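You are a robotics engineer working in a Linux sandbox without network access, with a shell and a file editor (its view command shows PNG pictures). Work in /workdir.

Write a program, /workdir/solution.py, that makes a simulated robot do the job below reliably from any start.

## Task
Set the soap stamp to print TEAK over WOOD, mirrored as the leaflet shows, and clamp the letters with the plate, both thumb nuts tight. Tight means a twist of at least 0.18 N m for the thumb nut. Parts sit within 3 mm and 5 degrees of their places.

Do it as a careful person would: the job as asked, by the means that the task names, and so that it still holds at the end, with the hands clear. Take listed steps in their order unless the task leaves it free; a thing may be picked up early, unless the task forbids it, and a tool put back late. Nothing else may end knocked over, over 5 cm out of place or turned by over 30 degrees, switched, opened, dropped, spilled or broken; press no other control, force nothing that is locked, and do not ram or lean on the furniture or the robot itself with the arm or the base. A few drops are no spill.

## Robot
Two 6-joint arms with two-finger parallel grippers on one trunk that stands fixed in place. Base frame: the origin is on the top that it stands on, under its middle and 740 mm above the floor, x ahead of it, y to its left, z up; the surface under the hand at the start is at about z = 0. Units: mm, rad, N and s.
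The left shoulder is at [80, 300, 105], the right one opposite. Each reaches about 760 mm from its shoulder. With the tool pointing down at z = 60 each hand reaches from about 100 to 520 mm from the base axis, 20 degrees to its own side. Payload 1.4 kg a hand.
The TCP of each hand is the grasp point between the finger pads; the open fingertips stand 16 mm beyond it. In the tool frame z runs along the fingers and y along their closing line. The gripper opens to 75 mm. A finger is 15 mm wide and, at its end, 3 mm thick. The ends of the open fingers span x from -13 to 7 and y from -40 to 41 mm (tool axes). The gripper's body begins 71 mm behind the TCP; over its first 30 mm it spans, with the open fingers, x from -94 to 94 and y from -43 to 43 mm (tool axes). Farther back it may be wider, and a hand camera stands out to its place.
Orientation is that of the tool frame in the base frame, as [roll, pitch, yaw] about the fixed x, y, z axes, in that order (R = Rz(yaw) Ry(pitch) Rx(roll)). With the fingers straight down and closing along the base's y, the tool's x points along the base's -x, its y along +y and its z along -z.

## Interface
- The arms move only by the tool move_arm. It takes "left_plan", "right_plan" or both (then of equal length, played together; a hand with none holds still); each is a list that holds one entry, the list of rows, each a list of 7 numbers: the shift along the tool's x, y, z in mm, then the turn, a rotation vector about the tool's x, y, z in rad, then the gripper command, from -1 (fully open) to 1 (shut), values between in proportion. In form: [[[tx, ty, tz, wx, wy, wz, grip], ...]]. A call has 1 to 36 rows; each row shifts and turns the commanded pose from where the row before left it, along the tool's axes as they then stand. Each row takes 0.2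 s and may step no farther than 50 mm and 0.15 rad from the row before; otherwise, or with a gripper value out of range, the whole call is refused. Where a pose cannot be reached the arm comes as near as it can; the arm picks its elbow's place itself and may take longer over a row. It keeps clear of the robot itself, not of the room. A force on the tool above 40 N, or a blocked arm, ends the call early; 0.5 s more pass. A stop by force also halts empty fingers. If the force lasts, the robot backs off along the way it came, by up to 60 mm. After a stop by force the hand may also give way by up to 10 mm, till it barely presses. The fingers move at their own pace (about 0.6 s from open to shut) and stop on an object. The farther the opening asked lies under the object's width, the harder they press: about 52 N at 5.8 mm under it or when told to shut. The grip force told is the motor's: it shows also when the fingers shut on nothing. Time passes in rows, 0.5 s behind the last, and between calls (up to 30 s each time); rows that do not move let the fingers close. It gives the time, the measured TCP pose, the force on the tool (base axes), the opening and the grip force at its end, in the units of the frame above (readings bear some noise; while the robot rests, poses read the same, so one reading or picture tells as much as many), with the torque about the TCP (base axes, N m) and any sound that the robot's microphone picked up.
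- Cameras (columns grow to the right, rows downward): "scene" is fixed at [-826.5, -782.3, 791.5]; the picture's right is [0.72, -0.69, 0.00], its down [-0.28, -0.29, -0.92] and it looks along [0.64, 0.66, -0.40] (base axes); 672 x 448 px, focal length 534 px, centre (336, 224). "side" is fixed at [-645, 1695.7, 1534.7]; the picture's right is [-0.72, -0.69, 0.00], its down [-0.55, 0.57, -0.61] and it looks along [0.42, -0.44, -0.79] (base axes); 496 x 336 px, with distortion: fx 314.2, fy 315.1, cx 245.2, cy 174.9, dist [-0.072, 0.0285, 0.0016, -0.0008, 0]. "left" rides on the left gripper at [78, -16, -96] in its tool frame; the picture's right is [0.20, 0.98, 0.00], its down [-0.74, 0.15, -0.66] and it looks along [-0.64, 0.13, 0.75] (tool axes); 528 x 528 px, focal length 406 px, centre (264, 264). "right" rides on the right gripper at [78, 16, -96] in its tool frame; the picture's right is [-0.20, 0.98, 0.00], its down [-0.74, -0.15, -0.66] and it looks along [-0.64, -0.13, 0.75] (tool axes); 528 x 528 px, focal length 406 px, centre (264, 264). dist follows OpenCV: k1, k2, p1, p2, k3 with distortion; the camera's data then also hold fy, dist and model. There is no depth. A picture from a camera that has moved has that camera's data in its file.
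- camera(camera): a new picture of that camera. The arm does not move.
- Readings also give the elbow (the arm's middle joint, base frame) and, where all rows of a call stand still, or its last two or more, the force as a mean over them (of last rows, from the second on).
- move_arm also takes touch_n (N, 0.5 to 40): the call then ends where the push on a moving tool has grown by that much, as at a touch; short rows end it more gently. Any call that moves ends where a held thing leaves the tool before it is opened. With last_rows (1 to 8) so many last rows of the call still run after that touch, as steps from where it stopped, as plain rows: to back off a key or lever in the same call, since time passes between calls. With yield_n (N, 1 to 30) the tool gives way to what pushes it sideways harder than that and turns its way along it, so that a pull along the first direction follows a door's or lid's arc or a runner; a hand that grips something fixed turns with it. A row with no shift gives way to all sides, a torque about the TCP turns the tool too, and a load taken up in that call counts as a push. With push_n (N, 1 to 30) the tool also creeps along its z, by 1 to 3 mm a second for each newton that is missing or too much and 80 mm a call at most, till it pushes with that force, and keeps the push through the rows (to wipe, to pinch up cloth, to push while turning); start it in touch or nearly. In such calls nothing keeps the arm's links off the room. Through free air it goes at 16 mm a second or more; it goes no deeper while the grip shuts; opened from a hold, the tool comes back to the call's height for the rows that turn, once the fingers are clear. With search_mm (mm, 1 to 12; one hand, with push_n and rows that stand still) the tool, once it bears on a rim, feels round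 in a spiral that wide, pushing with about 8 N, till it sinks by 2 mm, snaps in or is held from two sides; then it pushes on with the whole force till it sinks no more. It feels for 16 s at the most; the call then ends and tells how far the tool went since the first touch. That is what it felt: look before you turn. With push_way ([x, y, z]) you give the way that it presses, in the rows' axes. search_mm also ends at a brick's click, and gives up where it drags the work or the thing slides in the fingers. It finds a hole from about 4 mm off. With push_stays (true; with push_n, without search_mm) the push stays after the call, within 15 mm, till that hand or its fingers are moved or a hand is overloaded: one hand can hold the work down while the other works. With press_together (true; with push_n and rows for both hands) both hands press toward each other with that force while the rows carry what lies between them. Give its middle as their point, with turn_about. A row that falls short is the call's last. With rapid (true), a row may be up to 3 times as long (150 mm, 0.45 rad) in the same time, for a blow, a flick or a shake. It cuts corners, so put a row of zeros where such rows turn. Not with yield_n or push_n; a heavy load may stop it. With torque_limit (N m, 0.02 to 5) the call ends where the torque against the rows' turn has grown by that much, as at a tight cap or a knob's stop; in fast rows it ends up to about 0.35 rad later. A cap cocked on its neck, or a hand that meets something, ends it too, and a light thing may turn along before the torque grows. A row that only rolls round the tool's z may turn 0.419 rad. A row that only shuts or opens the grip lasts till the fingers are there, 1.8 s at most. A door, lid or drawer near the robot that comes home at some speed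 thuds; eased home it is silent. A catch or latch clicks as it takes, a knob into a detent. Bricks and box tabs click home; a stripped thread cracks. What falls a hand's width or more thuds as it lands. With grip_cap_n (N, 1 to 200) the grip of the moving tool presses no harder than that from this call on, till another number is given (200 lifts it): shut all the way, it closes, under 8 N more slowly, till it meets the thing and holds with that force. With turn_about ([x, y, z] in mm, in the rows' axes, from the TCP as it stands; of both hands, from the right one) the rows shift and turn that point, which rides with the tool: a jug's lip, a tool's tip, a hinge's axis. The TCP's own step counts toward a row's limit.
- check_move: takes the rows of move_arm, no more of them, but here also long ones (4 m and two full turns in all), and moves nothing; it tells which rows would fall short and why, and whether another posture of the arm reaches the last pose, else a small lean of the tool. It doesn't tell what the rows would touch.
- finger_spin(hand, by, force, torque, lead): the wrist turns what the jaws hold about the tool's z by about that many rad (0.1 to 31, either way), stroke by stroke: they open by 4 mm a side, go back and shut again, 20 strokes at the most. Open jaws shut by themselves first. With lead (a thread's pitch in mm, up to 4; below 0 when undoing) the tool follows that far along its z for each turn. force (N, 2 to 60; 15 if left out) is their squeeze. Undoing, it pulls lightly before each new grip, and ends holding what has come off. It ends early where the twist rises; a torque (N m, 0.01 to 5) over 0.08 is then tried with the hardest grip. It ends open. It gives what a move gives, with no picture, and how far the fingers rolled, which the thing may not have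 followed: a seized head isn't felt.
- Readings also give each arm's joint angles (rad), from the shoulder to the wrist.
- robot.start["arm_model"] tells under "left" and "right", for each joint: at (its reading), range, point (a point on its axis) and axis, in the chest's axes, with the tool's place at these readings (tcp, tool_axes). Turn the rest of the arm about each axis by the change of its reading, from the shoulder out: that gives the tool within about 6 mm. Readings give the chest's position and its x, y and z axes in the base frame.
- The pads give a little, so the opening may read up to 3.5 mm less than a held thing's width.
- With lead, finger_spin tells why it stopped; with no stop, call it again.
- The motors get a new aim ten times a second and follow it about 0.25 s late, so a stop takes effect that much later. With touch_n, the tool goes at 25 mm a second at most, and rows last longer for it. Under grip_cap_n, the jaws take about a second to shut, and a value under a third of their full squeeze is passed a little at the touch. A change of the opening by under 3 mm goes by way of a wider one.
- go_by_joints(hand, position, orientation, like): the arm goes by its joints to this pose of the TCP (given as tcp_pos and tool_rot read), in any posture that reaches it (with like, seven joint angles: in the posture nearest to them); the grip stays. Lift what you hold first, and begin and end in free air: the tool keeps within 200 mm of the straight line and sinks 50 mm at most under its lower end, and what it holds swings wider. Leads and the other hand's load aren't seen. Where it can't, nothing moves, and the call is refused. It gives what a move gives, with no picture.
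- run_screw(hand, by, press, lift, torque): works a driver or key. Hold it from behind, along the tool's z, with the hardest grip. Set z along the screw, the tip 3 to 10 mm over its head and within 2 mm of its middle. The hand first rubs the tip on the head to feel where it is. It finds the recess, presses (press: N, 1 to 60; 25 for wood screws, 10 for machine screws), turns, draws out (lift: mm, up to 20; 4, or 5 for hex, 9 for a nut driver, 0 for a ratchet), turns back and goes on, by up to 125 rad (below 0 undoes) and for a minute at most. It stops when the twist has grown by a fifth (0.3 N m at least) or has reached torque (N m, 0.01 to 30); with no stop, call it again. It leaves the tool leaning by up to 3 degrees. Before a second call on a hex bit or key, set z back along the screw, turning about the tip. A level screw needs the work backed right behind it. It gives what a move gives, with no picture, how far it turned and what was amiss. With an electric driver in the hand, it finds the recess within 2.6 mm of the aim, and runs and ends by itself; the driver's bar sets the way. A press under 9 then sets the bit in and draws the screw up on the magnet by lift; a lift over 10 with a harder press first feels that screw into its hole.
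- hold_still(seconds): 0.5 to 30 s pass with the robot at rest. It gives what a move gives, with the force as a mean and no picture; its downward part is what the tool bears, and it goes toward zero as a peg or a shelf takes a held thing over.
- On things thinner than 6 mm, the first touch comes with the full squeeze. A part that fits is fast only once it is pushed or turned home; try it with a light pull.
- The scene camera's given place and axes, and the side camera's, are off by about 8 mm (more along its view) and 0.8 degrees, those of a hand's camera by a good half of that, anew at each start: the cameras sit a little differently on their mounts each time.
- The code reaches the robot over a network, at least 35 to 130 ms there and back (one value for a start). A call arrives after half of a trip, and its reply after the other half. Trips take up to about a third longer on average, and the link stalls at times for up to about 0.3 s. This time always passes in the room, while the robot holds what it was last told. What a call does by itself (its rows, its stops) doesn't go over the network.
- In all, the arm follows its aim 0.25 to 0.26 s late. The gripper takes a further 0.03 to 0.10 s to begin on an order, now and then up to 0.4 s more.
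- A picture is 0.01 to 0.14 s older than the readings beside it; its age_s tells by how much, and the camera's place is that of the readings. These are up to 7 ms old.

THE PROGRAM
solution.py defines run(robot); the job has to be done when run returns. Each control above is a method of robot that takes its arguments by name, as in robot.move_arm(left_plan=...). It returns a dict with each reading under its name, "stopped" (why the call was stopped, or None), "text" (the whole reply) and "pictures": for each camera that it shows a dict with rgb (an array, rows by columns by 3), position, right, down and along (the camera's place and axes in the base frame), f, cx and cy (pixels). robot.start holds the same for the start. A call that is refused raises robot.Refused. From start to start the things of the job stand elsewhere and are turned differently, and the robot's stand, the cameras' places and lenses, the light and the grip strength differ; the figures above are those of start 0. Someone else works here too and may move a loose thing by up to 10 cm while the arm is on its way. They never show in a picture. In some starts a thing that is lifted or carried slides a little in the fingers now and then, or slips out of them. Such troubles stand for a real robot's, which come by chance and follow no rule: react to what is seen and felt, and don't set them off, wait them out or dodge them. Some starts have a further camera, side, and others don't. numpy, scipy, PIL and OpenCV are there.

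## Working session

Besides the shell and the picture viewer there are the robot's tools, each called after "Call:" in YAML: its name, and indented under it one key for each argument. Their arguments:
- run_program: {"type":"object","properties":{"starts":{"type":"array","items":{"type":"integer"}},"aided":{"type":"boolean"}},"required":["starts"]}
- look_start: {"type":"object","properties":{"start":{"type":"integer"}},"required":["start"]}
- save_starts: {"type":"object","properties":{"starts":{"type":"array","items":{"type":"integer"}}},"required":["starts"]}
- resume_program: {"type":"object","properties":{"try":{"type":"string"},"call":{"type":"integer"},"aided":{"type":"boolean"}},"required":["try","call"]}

Start 0 reads:
time: 0.0
left_tcp_pos: [398.6, 297.7, 131.5]
left_tool_rot: [-3.138, 0.002, -3.14]
left_ft_force: [-0.2, 0.4, -0.8]
left_torque: [0.01, -0.01, -0.03]
left_width: 74.9
left_grasp_force: 0.1
left_joint angles: [0.005, 0.436, 0.0, 1.265, 1.438, 1.567, 0.007]
left_elbow: [191.1, 298.9, 344.2]
right_tcp_pos: [397.8, -298.0, 130.8]
right_tool_rot: [3.136, 0.0, 3.14]
right_ft_force: [0.1, 0.1, -0.7]
right_torque: [-0.01, -0.02, 0.0]
right_width: 74.9
right_grasp_force: 0.0
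right_joint angles: [0.003, 0.435, 0.0, 1.272, 1.435, 1.566, 0.005]
right_elbow: [191.1, -299.9, 345.1]
chest position: [0.1, 0.0, 105.1]
chest axes: [[1.0, 0.0, 0.0], [0.0, 1.0, 0.0], [0.0, 0.0, 1.0]]
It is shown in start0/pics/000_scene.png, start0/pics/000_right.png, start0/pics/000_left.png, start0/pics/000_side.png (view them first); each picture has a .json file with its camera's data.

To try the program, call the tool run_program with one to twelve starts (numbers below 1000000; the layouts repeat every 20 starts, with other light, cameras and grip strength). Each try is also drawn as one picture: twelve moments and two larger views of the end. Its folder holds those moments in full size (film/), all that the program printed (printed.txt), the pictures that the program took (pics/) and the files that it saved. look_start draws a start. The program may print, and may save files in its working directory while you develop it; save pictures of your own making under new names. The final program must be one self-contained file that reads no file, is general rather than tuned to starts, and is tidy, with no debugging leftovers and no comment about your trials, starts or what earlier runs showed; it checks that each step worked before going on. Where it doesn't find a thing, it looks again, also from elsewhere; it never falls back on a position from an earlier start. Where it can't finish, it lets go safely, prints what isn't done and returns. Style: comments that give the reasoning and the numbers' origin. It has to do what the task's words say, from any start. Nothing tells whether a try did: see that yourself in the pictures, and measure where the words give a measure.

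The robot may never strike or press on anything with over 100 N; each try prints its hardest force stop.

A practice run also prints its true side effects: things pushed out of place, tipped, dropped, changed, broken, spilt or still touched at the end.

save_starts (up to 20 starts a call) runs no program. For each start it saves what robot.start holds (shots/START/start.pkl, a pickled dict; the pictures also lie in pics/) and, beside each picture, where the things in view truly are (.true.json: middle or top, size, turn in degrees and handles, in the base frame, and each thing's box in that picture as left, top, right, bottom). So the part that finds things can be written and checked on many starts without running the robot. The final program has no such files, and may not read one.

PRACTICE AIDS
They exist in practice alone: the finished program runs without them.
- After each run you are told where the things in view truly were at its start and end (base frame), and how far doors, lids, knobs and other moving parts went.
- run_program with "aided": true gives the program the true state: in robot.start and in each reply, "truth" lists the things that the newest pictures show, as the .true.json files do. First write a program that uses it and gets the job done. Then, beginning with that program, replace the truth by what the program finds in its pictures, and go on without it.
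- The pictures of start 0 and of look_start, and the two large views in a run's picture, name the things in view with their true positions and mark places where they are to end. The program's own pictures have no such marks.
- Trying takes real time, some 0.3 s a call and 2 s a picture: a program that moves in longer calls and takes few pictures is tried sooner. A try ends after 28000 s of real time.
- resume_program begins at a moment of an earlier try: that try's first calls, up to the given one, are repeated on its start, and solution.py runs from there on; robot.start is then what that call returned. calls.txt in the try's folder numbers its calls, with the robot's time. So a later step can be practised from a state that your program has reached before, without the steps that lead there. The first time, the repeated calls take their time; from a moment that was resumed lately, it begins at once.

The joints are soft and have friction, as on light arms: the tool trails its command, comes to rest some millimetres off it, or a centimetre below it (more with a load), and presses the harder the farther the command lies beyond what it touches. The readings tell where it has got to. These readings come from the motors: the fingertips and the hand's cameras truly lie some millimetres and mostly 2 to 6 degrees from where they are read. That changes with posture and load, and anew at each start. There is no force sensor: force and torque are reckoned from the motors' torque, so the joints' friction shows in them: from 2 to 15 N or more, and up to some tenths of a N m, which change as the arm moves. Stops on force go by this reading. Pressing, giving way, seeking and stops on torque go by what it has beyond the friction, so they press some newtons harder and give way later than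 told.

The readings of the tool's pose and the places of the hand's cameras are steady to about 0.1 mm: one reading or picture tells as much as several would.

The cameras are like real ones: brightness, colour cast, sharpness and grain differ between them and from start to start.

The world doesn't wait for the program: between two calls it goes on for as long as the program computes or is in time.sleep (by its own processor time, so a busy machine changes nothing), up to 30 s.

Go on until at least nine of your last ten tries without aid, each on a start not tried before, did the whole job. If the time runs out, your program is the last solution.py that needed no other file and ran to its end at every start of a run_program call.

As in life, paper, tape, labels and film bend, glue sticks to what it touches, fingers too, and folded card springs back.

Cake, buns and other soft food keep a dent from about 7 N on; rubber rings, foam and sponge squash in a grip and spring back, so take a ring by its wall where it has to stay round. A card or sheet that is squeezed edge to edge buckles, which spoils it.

```bash
cd /workdir; ls -laR . | head -50; cat start0/pics/*.json; nproc; python3 -V
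```

```text
.:
total 16
drwxr-xr-x  4 agent agent 4096 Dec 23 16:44 .
drwxr-xr-x 22 root  root  4096 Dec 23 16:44 ..
drwxr-xr-x  2 agent agent 4096 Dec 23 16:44 pics
drwxr-xr-x  3 agent agent 4096 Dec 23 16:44 start0

./pics:
total 8
drwxr-xr-x 2 agent agent 4096 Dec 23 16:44 .
drwxr-xr-x 4 agent agent 4096 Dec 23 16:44 ..

./start0:
total 12
drwxr-xr-x 3 agent agent 4096 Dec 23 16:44 .
drwxr-xr-x 4 agent agent 4096 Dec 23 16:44 ..
drwxr-xr-x 2 agent agent 4096 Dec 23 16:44 pics

./start0/pics:
total 1172
drwxr-xr-x 2 agent agent   4096 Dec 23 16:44 .
drwxr-xr-x 3 agent agent   4096 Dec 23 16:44 ..
-rw-r--r-- 1 agent agent    196 Jan  1  1970 000_left.json
-rw-r--r-- 1 agent agent 278686 Jan  1  1970 000_left.png
-rw-r--r-- 1 agent agent    197 Jan  1  1970 000_right.json
-rw-r--r-- 1 agent agent 290691 Jan  1  1970 000_right.png
-rw-r--r-- 1 agent agent    195 Jan  1  1970 000_scene.json
-rw-r--r-- 1 agent agent 380522 Jan  1  1970 000_scene.png
-rw-r--r-- 1 agent agent    276 Jan  1  1970 000_side.json
-rw-r--r-- 1 agent agent 217151 Jan  1  1970 000_side.png
{"position": [319.8, 281.4, 227.6], "right": [-0.2047, 0.9788, -0.0028], "down": [0.7366, 0.1559, 0.6582], "along": [0.6446, 0.1326, -0.7529], "f": 406.5, "cx": 264.0, "cy": 264.0, "age_s": 0.023}{"position": [319.9, -282.6, 226.9], "right": [0.2047, 0.9789, 0.0054], "down": [0.7377, -0.1579, 0.6564], "along": [0.6433, -0.1303, -0.7544], "f": 406.5, "cx": 264.0, "cy": 264.0, "age_s": 0.041}{"position": [-826.5, -782.3, 791.5], "right": [0.7213, -0.6927, 0.0], "down": [-0.2752, -0.2866, -0.9177], "along": [0.6356, 0.6619, -0.3973], "f": 533.5, "cx": 336.0, "cy": 224.0, "age_s": 0.1}{"position": [-645.0, 1695.7, 1534.7], "right": [-0.7245, -0.6893, 0.0], "down": [-0.5456, 0.5735, -0.611], "along": [0.4212, -0.4427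, -0.7916], "f": 314.2, "cx": 245.2, "cy": 174.9, "fy": 315.1, "dist": [-0.072, 0.0285, 0.0016, -0.0008, 0], "model": "radial", "age_s": 0.075}2
Python 3.13.15
```

View /workdir/start0/pics/000_scene.png

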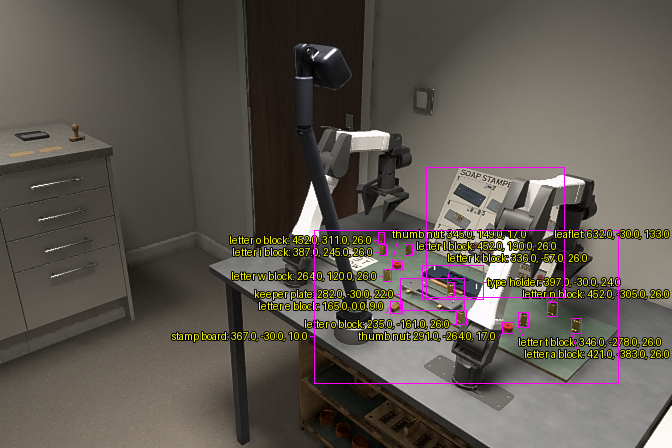

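View /workdir/start0/pics/000_right.png

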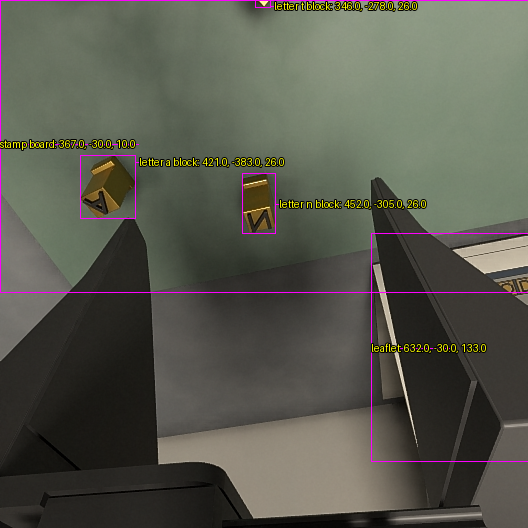

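View /workdir/start0/pics/000_left.png

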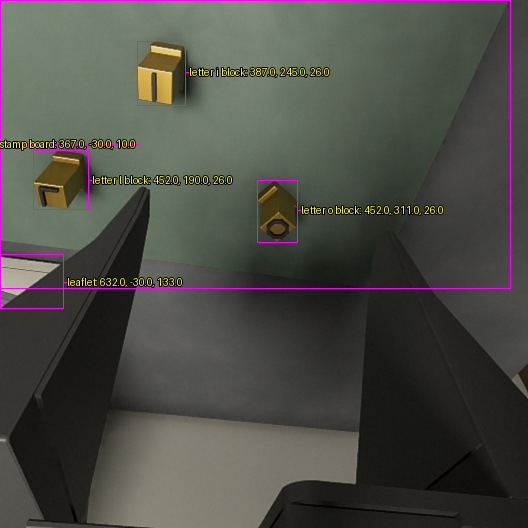

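View /workdir/start0/pics/000_side.png

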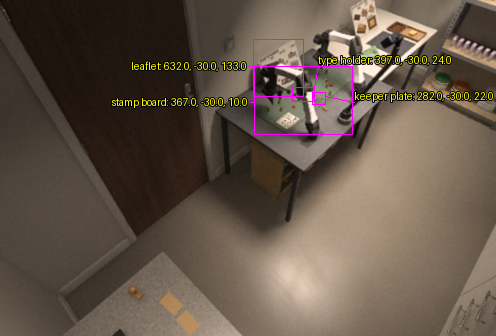

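Call:
save_starts:
  starts: [0,1,2,3,4,5,6,7,8,9,10,11,12,13,14,15,16,17,18,19]

```text
shots/0: start.pkl, pics/000_scene.true.json, pics/000_right.true.json, pics/000_left.true.json, pics/000_side.true.json
shots/1: start.pkl, pics/000_scene.true.json, pics/000_right.true.json, pics/000_left.true.json, pics/000_side.true.json
shots/2: start.pkl, pics/000_scene.true.json, pics/000_right.true.json, pics/000_left.true.json, pics/000_side.true.json
shots/3: start.pkl, pics/000_scene.true.json, pics/000_right.true.json, pics/000_left.true.json, pics/000_side.true.json
shots/4: start.pkl, pics/000_scene.true.json, pics/000_right.true.json, pics/000_left.true.json, pics/000_side.true.json
shots/5: start.pkl, pics/000_scene.true.json, pics/000_right.true.json, pics/000_left.true.json, pics/000_side.true.json
shots/6: start.pkl, pics/000_scene.true.json, pics/000_right.true.json, pics/000_left.true.json, pics/000_side.true.json
shots/7: start.pkl, pics/000_scene.true.json, pics/000_right.true.json, pics/000_left.true.json, pics/000_side.true.json
shots/8: start.pkl, pics/000_scene.true.json, pics/000_right.true.json, pics/000_left.true.json, pics/000_side.true.json
shots/9: start.pkl, pics/000_scene.true.json, pics/000_right.true.json, pics/000_left.true.json, pics/000_side.true.json
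shots/10: start.pkl, pics/000_scene.true.json, pics/000_right.true.json, pics/000_left.true.json, pics/000_side.true.json
shots/11: start.pkl, pics/000_scene.true.json, pics/000_right.true.json, pics/000_left.true.json, pics/000_side.true.json
shots/12: start.pkl, pics/000_scene.true.json, pics/000_right.true.json, pics/000_left.true.json, pics/000_side.true.json
shots/13: start.pkl, pics/000_scene.true.json, pics/000_right.true.json, pics/000_left.true.json, pics/000_side.true.json
shots/14: start.pkl, pics/000_scene.true.json, pics/000_right.true.json, pics/000_left.true.json, pics/000_side.true.json
shots/15: start.pkl, pics/000_scene.true.json, pics/000_right.true.json, pics/000_left.true.json, pics/000_side.true.json
shots/16: start.pkl, pics/000_scene.true.json, pics/000_right.true.json, pics/000_left.true.json, pics/000_side.true.json
shots/17: start.pkl, pics/000_scene.true.json, pics/000_right.true.json, pics/000_left.true.json, pics/000_side.true.json
shots/18: start.pkl, pics/000_scene.true.json, pics/000_right.true.json, pics/000_left.true.json, pics/000_side.true.json
shots/19: start.pkl, pics/000_scene.true.json, pics/000_right.true.json, pics/000_left.true.json, pics/000_side.true.json
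```

```bash
cd /workdir; ls -R shots/0; cat shots/0/pics/*scene.true.json; pip list 2>/dev/null; free -g
```

```text
shots/0:
pics
start.pkl

shots/0/pics:
000_left.json
000_left.png
000_left.true.json
000_right.json
000_right.png
000_right.true.json
000_scene.json
000_scene.png
000_scene.true.json
000_side.json
000_side.png
000_side.true.json
{"time_s": 0.0, "things": [{"name": "letter t block", "centre": [346.0, -278.0, 26.0], "size": [15.0, 20.0, 34.0], "yaw": 33.0, "tilt": 0, "foot_top_z": [9.0, 44.0], "box": [518, 312, 528, 327]}, {"name": "letter e block", "centre": [165.0, 0.0, 9.0], "size": [15.0, 20.0, 34.0], "yaw": -94.0, "tilt": 97, "foot_top_z": [-3.0, 21.0], "box": [390, 301, 402, 313]}, {"name": "letter a block", "centre": [421.0, -383.0, 26.0], "size": [15.0, 20.0, 34.0], "yaw": -78.0, "tilt": 0, "foot_top_z": [9.0, 44.0], "box": [571, 318, 581, 333]}, {"name": "letter k block", "centre": [336.0, -57.0, 26.0], "size": [15.0, 20.0, 34.0], "yaw": -48.0, "tilt": 0, "foot_top_z": [9.0, 44.0], "box": [447, 282, 454, 296]}, {"name": "letter w block", "centre": [264.0, 120.0, 26.0], "size": [15.0, 20.0, 34.0], "yaw": 81.0, "tilt": 0, "foot_top_z": [9.0, 44.0], "box": [383, 269, 391, 281]}, {"name": "letter o block", "centre": [235.0, -161.0, 26.0], "size": [15.0, 20.0, 34.0], "yaw": 84.0, "tilt": 0, "foot_top_z": [9.0, 44.0], "box": [456, 310, 466, 324]}, {"name": "letter o block", "centre": [452.0, 311.0, 26.0], "size": [15.0, 20.0, 34.0], "yaw": 144.0, "tilt": 0, "foot_top_z": [9.0, 44.0], "box": [378, 232, 384, 243]}, {"name": "keeper plate", "centre": [282.0, -30.0, 22.0], "size": [180.0, 58.0, 5.0], "yaw": -90.0, "tilt": 0, "foot_top_z": [19.0, 24.0], "box": [400, 278, 464, 310]}, {"name": "thumb nut", "centre": [345.0, 149.0, 17.0], "size": [28.0, 28.0, 16.0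], "yaw": -12.0, "tilt": 0, "foot_top_z": [9.0, 25.0], "box": [392, 261, 402, 269]}, {"name": "thumb nut", "centre": [291.0, -264.0, 17.0], "size": [28.0, 28.0, 16.0], "yaw": -5.0, "tilt": 0, "foot_top_z": [9.0, 25.0], "box": [502, 322, 513, 333]}, {"name": "letter n block", "centre": [452.0, -305.0, 26.0], "size": [15.0, 20.0, 34.0], "yaw": -90.0, "tilt": 0, "foot_top_z": [9.0, 44.0], "box": [547, 302, 557, 316]}, {"name": "letter i block", "centre": [387.0, 245.0, 26.0], "size": [15.0, 20.0, 34.0], "yaw": 90.0, "tilt": 0, "foot_top_z": [9.0, 44.0], "box": [379, 244, 386, 255]}, {"name": "letter l block", "centre": [452.0, 190.0, 26.0], "size": [15.0, 20.0, 34.0], "yaw": -90.0, "tilt": 0, "foot_top_z": [9.0, 44.0], "box": [405, 244, 412, 255]}, {"name": "type holder", "centre": [397.0, -30.0, 24.0], "size": [184.0, 72.0, 30.0], "yaw": -90.0, "tilt": 0, "foot_top_z": [9.0, 39.0], "box": [422, 265, 483, 299]}, {"name": "stamp board", "centre": [367.0, -30.0, 10.0], "size": [850.0, 300.0, 19.0], "yaw": -90.0, "tilt": 0, "foot_top_z": [0.0, 19.0], "box": [314, 230, 618, 383]}, {"name": "leaflet", "centre": [632.0, -30.0, 133.0], "size": [420.0, 193.0, 265.0], "yaw": -90.0, "tilt": 0, "foot_top_z": [0.0, 265.0], "box": [426, 167, 564, 297]}]}               total        used        free      shared  buff/cache   available
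Mem:               3           0           3           0           0           3
Swap:              0           0           0
```

```bash
cd /workdir; cat > t.py <<'E'
import json,glob,pickle
for s in range(20):
    th={}
    L=[]
    for f in glob.glob(f'shots/{s}/pics/*.true.json'):
        for t in json.load(open(f))['things']:
            th[(t['name'],tuple(t['centre']))]=t
    print('---',s, [f.split('_')[1] for f in glob.glob(f'shots/{s}/pics/*.png')])
    for k,t in sorted(th.items()):
        print('  ',t['name'],t['centre'],t['size'],t['yaw'],t['tilt'],{k:v for k,v in t.items() if k not in('name','centre','size','yaw','tilt','box','foot_top_z')} or '')
E
python3 t.py | head -130; python3 -c "
import pickle
d=pickle.load(open('shots/0/start.pkl','rb'))
for k,v in d.items():
    if k!='pictures': print(k,v)
print({k:(v.keys()) for k,v in d['pictures'].items()})
"; python3 -c "
import numpy,scipy,cv2,PIL;print(numpy.__version__,scipy.__version__,cv2.__version__)"; which gcc g++; python3 -c "import matplotlib"; python3 -c "import torch";  python3 -c "import mujoco"
```

```text
--- 0 ['scene.png', 'left.png', 'right.png', 'side.png']
   keeper plate [282.0, -30.0, 22.0] [180.0, 58.0, 5.0] -90.0 0 
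   leaflet [632.0, -30.0, 133.0] [420.0, 193.0, 265.0] -90.0 0 
   letter a block [421.0, -383.0, 26.0] [15.0, 20.0, 34.0] -78.0 0 
   letter e block [165.0, 0.0, 9.0] [15.0, 20.0, 34.0] -94.0 97 
   letter i block [387.0, 245.0, 26.0] [15.0, 20.0, 34.0] 90.0 0 
   letter k block [336.0, -57.0, 26.0] [15.0, 20.0, 34.0] -48.0 0 
   letter l block [452.0, 190.0, 26.0] [15.0, 20.0, 34.0] -90.0 0 
   letter n block [452.0, -305.0, 26.0] [15.0, 20.0, 34.0] -90.0 0 
   letter o block [235.0, -161.0, 26.0] [15.0, 20.0, 34.0] 84.0 0 
   letter o block [452.0, 311.0, 26.0] [15.0, 20.0, 34.0] 144.0 0 
   letter t block [346.0, -278.0, 26.0] [15.0, 20.0, 34.0] 33.0 0 
   letter w block [264.0, 120.0, 26.0] [15.0, 20.0, 34.0] 81.0 0 
   stamp board [367.0, -30.0, 10.0] [850.0, 300.0, 19.0] -90.0 0 
   thumb nut [291.0, -264.0, 17.0] [28.0, 28.0, 16.0] -5.0 0 
   thumb nut [345.0, 149.0, 17.0] [28.0, 28.0, 16.0] -12.0 0 
   type holder [397.0, -30.0, 24.0] [184.0, 72.0, 30.0] -90.0 0 
--- 1 ['scene.png', 'left.png', 'right.png', 'side.png']
   keeper plate [282.0, 70.0, 22.0] [180.0, 58.0, 5.0] -90.0 0 
   letter a block [263.0, -164.0, 26.0] [15.0, 20.0, 34.0] -3.0 0 
   letter d block [511.0, -143.0, 26.0] [15.0, 20.0, 34.0] 102.0 0 
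   letter e block [295.0, 322.0, 26.0] [15.0, 20.0, 34.0] -4.0 0 
   letter i block [387.0, 345.0, 26.0] [15.0, 20.0, 34.0] 90.0 0 
   letter k block [465.0, 237.0, 26.0] [15.0, 20.0, 34.0] 164.0 0 
   letter l block [452.0, 290.0, 26.0] [15.0, 20.0, 34.0] -90.0 0 
   letter n block [452.0, -205.0, 26.0] [15.0, 20.0, 34.0] -90.0 0 
   letter o block [247.0, 190.0, 26.0] [15.0, 20.0, 34.0] -82.0 0 
   letter o block [611.0, -193.0, 17.0] [15.0, 20.0, 34.0] 101.0 0 
   letter t block [356.0, -193.0, 26.0] [15.0, 20.0, 34.0] 103.0 0 
   letter w block [258.0, 265.0, 26.0] [15.0, 20.0, 34.0] -19.0 0 
   stamp board [367.0, 70.0, 10.0] [850.0, 300.0, 19.0] -90.0 0 
   thumb nut [344.0, 302.0, 17.0] [28.0, 28.0, 16.0] -29.0 0 
   thumb nut [426.0, -294.0, 17.0] [28.0, 28.0, 16.0] 138.0 0 
   type holder [397.0, 70.0, 24.0] [184.0, 72.0, 30.0] -90.0 0 
--- 2 ['scene.png', 'left.png', 'right.png', 'side.png']
   keeper plate [282.0, -80.0, 22.0] [180.0, 58.0, 5.0] -90.0 0 
   letter a block [410.0, -375.0, 26.0] [15.0, 20.0, 34.0] -125.0 0 
   letter d block [185.0, -133.0, 17.0] [15.0, 20.0, 34.0] 130.0 0 
   letter e block [558.0, 252.0, 8.0] [15.0, 20.0, 34.0] -179.0 90 
   letter i block [387.0, 195.0, 26.0] [15.0, 20.0, 34.0] 90.0 0 
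   letter k block [498.0, 174.0, 26.0] [15.0, 20.0, 34.0] 134.0 0 
   letter l block [452.0, 140.0, 26.0] [15.0, 20.0, 34.0] -90.0 0 
   letter n block [452.0, -355.0, 26.0] [15.0, 20.0, 34.0] -90.0 0 
   letter o block [202.0, -52.0, 17.0] [15.0, 20.0, 34.0] -130.0 0 
   letter o block [280.0, -339.0, 26.0] [15.0, 20.0, 34.0] 86.0 0 
   letter t block [461.0, -146.0, 26.0] [15.0, 20.0, 34.0] 44.0 0 
   letter w block [494.0, 114.0, 26.0] [15.0, 20.0, 34.0] 174.0 0 
   stamp board [367.0, -80.0, 10.0] [850.0, 300.0, 19.0] -90.0 0 
   thumb nut [322.0, -388.0, 17.0] [28.0, 28.0, 16.0] 45.0 0 
   thumb nut [457.0, 292.0, 17.0] [28.0, 28.0, 16.0] 3.0 0 
   type holder [397.0, -80.0, 24.0] [184.0, 72.0, 30.0] -90.0 0 
--- 3 ['scene.png', 'left.png', 'right.png', 'side.png']
   keeper plate [282.0, -30.0, 22.0] [180.0, 58.0, 5.0] -90.0 0 
   letter a block [502.0, 5.0, 26.0] [15.0, 20.0, 34.0] -171.0 0 
   letter d block [291.0, -313.0, 26.0] [15.0, 20.0, 34.0] -126.0 0 
   letter e block [205.0, 91.0, 17.0] [15.0, 20.0, 34.0] -33.0 0 
   letter i block [387.0, 245.0, 26.0] [15.0, 20.0, 34.0] 90.0 0 
   letter k block [343.0, 227.0, 26.0] [15.0, 20.0, 34.0] -103.0 0 
   letter l block [452.0, 190.0, 26.0] [15.0, 20.0, 34.0] -90.0 0 
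   letter n block [452.0, -305.0, 26.0] [15.0, 20.0, 34.0] -90.0 0 
   letter o block [181.0, 47.0, 9.0] [15.0, 20.0, 34.0] -100.0 97 
   letter o block [230.0, -214.0, 26.0] [15.0, 20.0, 34.0] -59.0 0 
   letter t block [347.0, -255.0, 26.0] [15.0, 20.0, 34.0] 160.0 0 
   letter w block [462.0, 327.0, 26.0] [15.0, 20.0, 34.0] -147.0 0 
   stamp board [367.0, -30.0, 10.0] [850.0, 300.0, 19.0] -90.0 0 
   thumb nut [149.0, -99.0, 8.0] [28.0, 28.0, 16.0] -89.0 0 
   thumb nut [205.0, -155.0, 10.0] [28.0, 28.0, 16.0] 39.0 13 
   type holder [397.0, -30.0, 24.0] [184.0, 72.0, 30.0] -90.0 0 
--- 4 ['scene.png', 'left.png', 'right.png', 'side.png']
   keeper plate [282.0, 70.0, 22.0] [180.0, 58.0, 5.0] -90.0 0 
   letter a block [363.0, -283.0, 26.0] [15.0, 20.0, 34.0] -49.0 0 
   letter d block [413.0, -227.0, 26.0] [15.0, 20.0, 34.0] -170.0 0 
   letter e block [225.0, 29.0, 26.0] [15.0, 20.0, 34.0] -62.0 0 
   letter i block [387.0, 345.0, 26.0] [15.0, 20.0, 34.0] 90.0 0 
   letter k block [347.0, 290.0, 26.0] [15.0, 20.0, 34.0] -56.0 0 
   letter l block [452.0, 290.0, 26.0] [15.0, 20.0, 34.0] -90.0 0 
   letter n block [452.0, -205.0, 26.0] [15.0, 20.0, 34.0] -90.0 0 
   letter o block [459.0, 29.0, 26.0] [15.0, 20.0, 34.0] -93.0 0 
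   letter o block [493.0, -13.0, 26.0] [15.0, 20.0, 34.0] 37.0 0 
   letter t block [289.0, -167.0, 26.0] [15.0, 20.0, 34.0] 76.0 0 
   letter w block [477.0, 425.0, 26.0] [15.0, 20.0, 34.0] -52.0 0 
   stamp board [367.0, 70.0, 10.0] [850.0, 300.0, 19.0] -90.0 0 
   thumb nut [294.0, 287.0, 17.0] [28.0, 28.0, 16.0] 36.0 0 
   thumb nut [470.0, 162.0, 17.0] [28.0, 28.0, 16.0] -9.0 0 
   type holder [397.0, 70.0, 24.0] [184.0, 72.0, 30.0] -90.0 0 
--- 5 ['scene.png', 'left.png', 'right.png', 'side.png']
   keeper plate [232.0, -30.0, 22.0] [180.0, 58.0, 5.0] -90.0 0 
   letter a block [460.0, -260.0, 26.0] [15.0, 20.0, 34.0] 25.0 0 
   letter d block [319.0, -356.0, 26.0] [15.0, 20.0, 34.0] 161.0 0 
   letter e block [199.0, 218.0, 26.0] [15.0, 20.0, 34.0] -5.0 0 
   letter i block [337.0, 245.0, 26.0] [15.0, 20.0, 34.0] 90.0 0 
   letter k block [448.0, 45.0, 26.0] [15.0, 20.0, 34.0] -60.0 0 
   letter l block [402.0, 190.0, 26.0] [15.0, 20.0, 34.0] -90.0 0 
   letter n block [402.0, -305.0, 26.0] [15.0, 20.0, 34.0] -90.0 0 
   letter o block [175.0, 51.0, 26.0] [15.0, 20.0, 34.0] -61.0 0 
   letter o block [369.0, -251.0, 26.0] [15.0, 20.0, 34.0] 122.0 0 
   letter t block [252.0, -217.0, 26.0] [15.0, 20.0, 34.0] 147.0 0 
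   letter w block [311.0, 286.0, 26.0] [15.0, 20.0, 34.0] 45.0 0 
   stamp board [317.0, -30.0, 10.0] [850.0, 300.0, 19.0] -90.0 0 
   thumb nut [172.0, -96.0, 17.0] [28.0, 28.0, 16.0] 96.0 0 
   thumb nut [422.0, -21.0, 17.0] [28.0, 28.0, 16.0] 123.0 0 
   type holder [347.0, -30.0, 24.0] [184.0, 72.0, 30.0] -90.0 0 
--- 6 ['scene.png', 'left.png', 'right.png', 'side.png']
   keeper plate [282.0, -30.0, 22.0] [180.0, 58.0, 5.0] -90.0 0 
   letter a block [460.0, 133.0, 26.0] [15.0, 20.0, 34.0] 12.0 0 
   letter d block [477.0, -133.0, 26.0] [15.0, 20.0, 34.0] 126.0 0 
   letter e block [248.0, 202.0, 26.0] [15.0, 20.0, 34.0] 8.0 0 
   letter i block [387.0, 245.0, 26.0] [15.0, 20.0, 34.0] 90.0 0 
   letter k block [226.0, 141.0, 26.0] [15.0, 20.0, 34.0] 20.0 0 
   letter l block [452.0, 190.0, 26.0] [15.0, 20.0, 34.0] -90.0 0 
   letter n block [452.0, -305.0, 26.0] [15.0, 20.0, 34.0] -90.0 0 
   letter o block [273.0, 93.0, 26.0] [15.0, 20.0, 34.0] 49.0 0 
   letter o block [495.0, -301.0, 26.0] [15.0, 20.0, 34.0] 160.0 0 
   letter t block [474.0, -37.0, 26.0] [15.0, 20.0, 34.0] -168.0 0 
   letter w block [156.0, -80.0, 17.0] [15.0, 20.0, 34.0] 175.0 0 
   stamp board [367.0, -30.0, 10.0] [850.0, 300.0, 19.0] -90.0 0 
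   thumb nut [285.0, -178.0, 17.0] [28.0, 28.0, 16.0] -41.0 0 
   thumb nut [504.0, 319.0, 17.0] [28.0, 28.0, 16.0] 63.0 0 
   type holder [397.0, -30.0, 24.0] [184.0, 72.0, 30.0] -90.0 0 
--- 7 ['scene.png', 'left.png', 'right.png', 'side.png']
   keeper plate [232.0, 20.0, 22.0] [180.0, 58.0, 5.0] -90.0 0 
   letter a block [414.0, -137.0, 26.0] [15.0, 20.0, 34.0] -109.0 0 
   letter d block [363.0, -348.0, 26.0] [15.0, 20.0, 34.0] 5.0 0 
   letter e block [439.0, 183.0, 26.0] [15.0, 20.0, 34.0] 99.0 0 
   letter i block [337.0, 295.0, 26.0] [15.0, 20.0, 34.0] 90.0 0 
   letter k block [448.0, -10.0, 26.0] [15.0, 20.0, 34.0] -155.0 0 
   letter l block [402.0, 240.0, 26.0] [15.0, 20.0, 34.0] -90.0 0 
   letter n block [402.0, -255.0, 26.0] [15.0, 20.0, 34.0] -90.0 0 
   letter o block [273.0, -261.0, 26.0] [15.0, 20.0, 34.0] -71.0 0 
   letter o block [286.0, 134.0, 26.0] [15.0, 20.0, 34.0] -162.0 0 
stopped None
text time: 0.0
left_tcp_pos: [398.6, 297.7, 131.5]
left_tool_rot: [-3.138, 0.002, -3.14]
left_ft_force: [-0.2, 0.4, -0.8]
left_torque: [0.01, -0.01, -0.03]
left_width: 74.9
left_grasp_force: 0.1
left_joint angles: [0.005, 0.436, 0.0, 1.265, 1.438, 1.567, 0.007]
left_elbow: [191.1, 298.9, 344.2]
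right_tcp_pos: [397.8, -298.0, 130.8]
right_tool_rot: [3.136, 0.0, 3.14]
right_ft_force: [0.1, 0.1, -0.7]
right_torque: [-0.01, -0.02, 0.0]
right_width: 74.9
right_grasp_force: 0.0
right_joint angles: [0.003, 0.435, 0.0, 1.272, 1.435, 1.566, 0.005]
right_elbow: [191.1, -299.9, 345.1]
chest position: [0.1, 0.0, 105.1]
chest axes: [[1.0, 0.0, 0.0], [0.0, 1.0, 0.0], [0.0, 0.0, 1.0]]
time 0.0
left_tcp_pos [398.6, 297.7, 131.5]
left_tool_rot [-3.138, 0.002, -3.14]
left_ft_force [-0.2, 0.4, -0.8]
left_torque [0.01, -0.01, -0.03]
left_width 74.9
left_grasp_force 0.1
left_joint angles [0.005, 0.436, 0.0, 1.265, 1.438, 1.567, 0.007]
left_elbow [191.1, 298.9, 344.2]
right_tcp_pos [397.8, -298.0, 130.8]
right_tool_rot [3.136, 0.0, 3.14]
right_ft_force [0.1, 0.1, -0.7]
right_torque [-0.01, -0.02, 0.0]
right_width 74.9
right_grasp_force 0.0
right_joint angles [0.003, 0.435, 0.0, 1.272, 1.435, 1.566, 0.005]
right_elbow [191.1, -299.9, 345.1]
chest position [0.1, 0.0, 105.1]
chest axes [[1.0, 0.0, 0.0], [0.0, 1.0, 0.0], [0.0, 0.0, 1.0]]
arm_model {'left': {'at': [0.00471, 0.43581, 0.0, 1.26571, 1.43815, 1.56783, 0.00646], 'range': [[-2.58309, 3.01942], [-1.53589, 2.05949], [0.0, 0.0], [0.03491, 3.05433], [-1.53589, 1.53589], [0.03491, 3.10669], [-2.05949, 2.05949]], 'point': [[60.0, 300.0, -40.9], [80.0, 299.9, 0.0], [80.0, 299.9, 0.0], [191.5, 299.4, 239.4], [442.2, 298.2, 266.9], [481.8, 298.0, 193.0], [442.4, 298.1, 157.6]], 'axis': [[0.0, 0.0, -1.0], [0.0047, 1.0, 0.0], [0.0, 0.0, 0.0], [0.0047, 1.0, 0.0], [0.0047, 1.0, 0.0], [1.0, -0.0047, 0.0019], [-0.0019, 0.003, 1.0]], 'slides': [False, False, False, False, False, False, False], 'tcp': [398.6, 297.6, 26.5], 'tool_axes': [[-1.0, -0.0017, -0.0019], [-0.0017, 1.0, -0.003], [0.0019, -0.003, -1.0]]}, 'right': {'at': [0.00297, 0.43389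, 0.0, 1.27235, 1.43501, 1.56626, 0.00471], 'range': [[-2.58309, 3.01942], [-1.53589, 2.05949], [0.0, 0.0], [0.03491, 3.05433], [-1.53589, 1.53589], [0.03491, 3.10669], [-2.05949, 2.05949]], 'point': [[60.0, -300.0, -40.9], [80.0, -299.9, 0.0], [80.0, -299.9, 0.0], [191.0, -299.6, 239.6], [441.8, -298.8, 266.0], [481.4, -298.7, 192.0], [441.9, -298.7, 156.7]], 'axis': [[0.0, 0.0, 1.0], [-0.003, 1.0, 0.0], [0.0, 0.0, 0.0], [-0.003, 1.0, 0.0], [-0.003, 1.0, 0.0], [-1.0, -0.003, -0.0004], [0.0004, 0.0046, -1.0]], 'slides': [False, False, False, False, False, False, False], 'tcp': [397.9, -298.0, 25.7], 'tool_axes': [[-1.0, 0.0016, -0.0004], [0.0016, 1.0, 0.0046], [0.0004, 0.0046, -1.0]]}}
{'scene': dict_keys(['position', 'right', 'down', 'along', 'f', 'cx', 'cy', 'age_s', 'rgb']), 'right': dict_keys(['position', 'right', 'down', 'along', 'f', 'cx', 'cy', 'age_s', 'rgb']), 'left': dict_keys(['position', 'right', 'down', 'along', 'f', 'cx', 'cy', 'age_s', 'rgb']), 'side': dict_keys(['position', 'right', 'down', 'along', 'f', 'cx', 'cy', 'fy', 'dist', 'model', 'age_s', 'rgb'])}
2.3.5 1.16.1 4.12.0which: no gcc in (/usr/local/sbin:/usr/local/bin:/usr/sbin:/usr/bin:/sbin:/bin)
which: no g++ in (/usr/local/sbin:/usr/local/bin:/usr/sbin:/usr/bin:/sbin:/bin)
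Traceback (most recent call last):
  File "<string>", line 1, in <module>
    import matplotlib
ModuleNotFoundError: No module named 'matplotlib'
Traceback (most recent call last):
  File "<string>", line 1, in <module>
    import torch
ModuleNotFoundError: No module named 'torch'
```

Call:
look_start:
  start: 1

```text
time: 0.0
left_tcp_pos: [398.0, 297.7, 131.4]
left_tool_rot: [-3.138, 0.002, -3.14]
left_ft_force: [0.6, 0.9, -0.1]
left_torque: [-0.01, 0.0, 0.02]
left_width: 75.0
left_grasp_force: 0.2
left_joint angles: [0.005, 0.435, 0.0, 1.269, 1.436, 1.567, 0.005]
left_elbow: [190.9, 298.9, 345.1]
right_tcp_pos: [398.6, -298.0, 130.5]
right_tool_rot: [3.138, 0.003, 3.14]
right_ft_force: [-0.7, -0.1, -0.3]
right_torque: [-0.02, -0.03, 0.0]
right_width: 75.0
right_grasp_force: 0.0
right_joint angles: [0.003, 0.435, 0.0, 1.272, 1.433, 1.567, 0.005]
right_elbow: [190.9, -300.0, 344.9]
chest position: [0.1, -0.1, 105.0]
chest axes: [[1.0, 0.0, 0.0], [0.0, 1.0, 0.0], [0.0, 0.0, 1.0]]
pictures: runs/002_start1/pics/000_scene.png, runs/002_start1/pics/000_right.png, runs/002_start1/pics/000_left.png, runs/002_start1/pics/000_side.png
```

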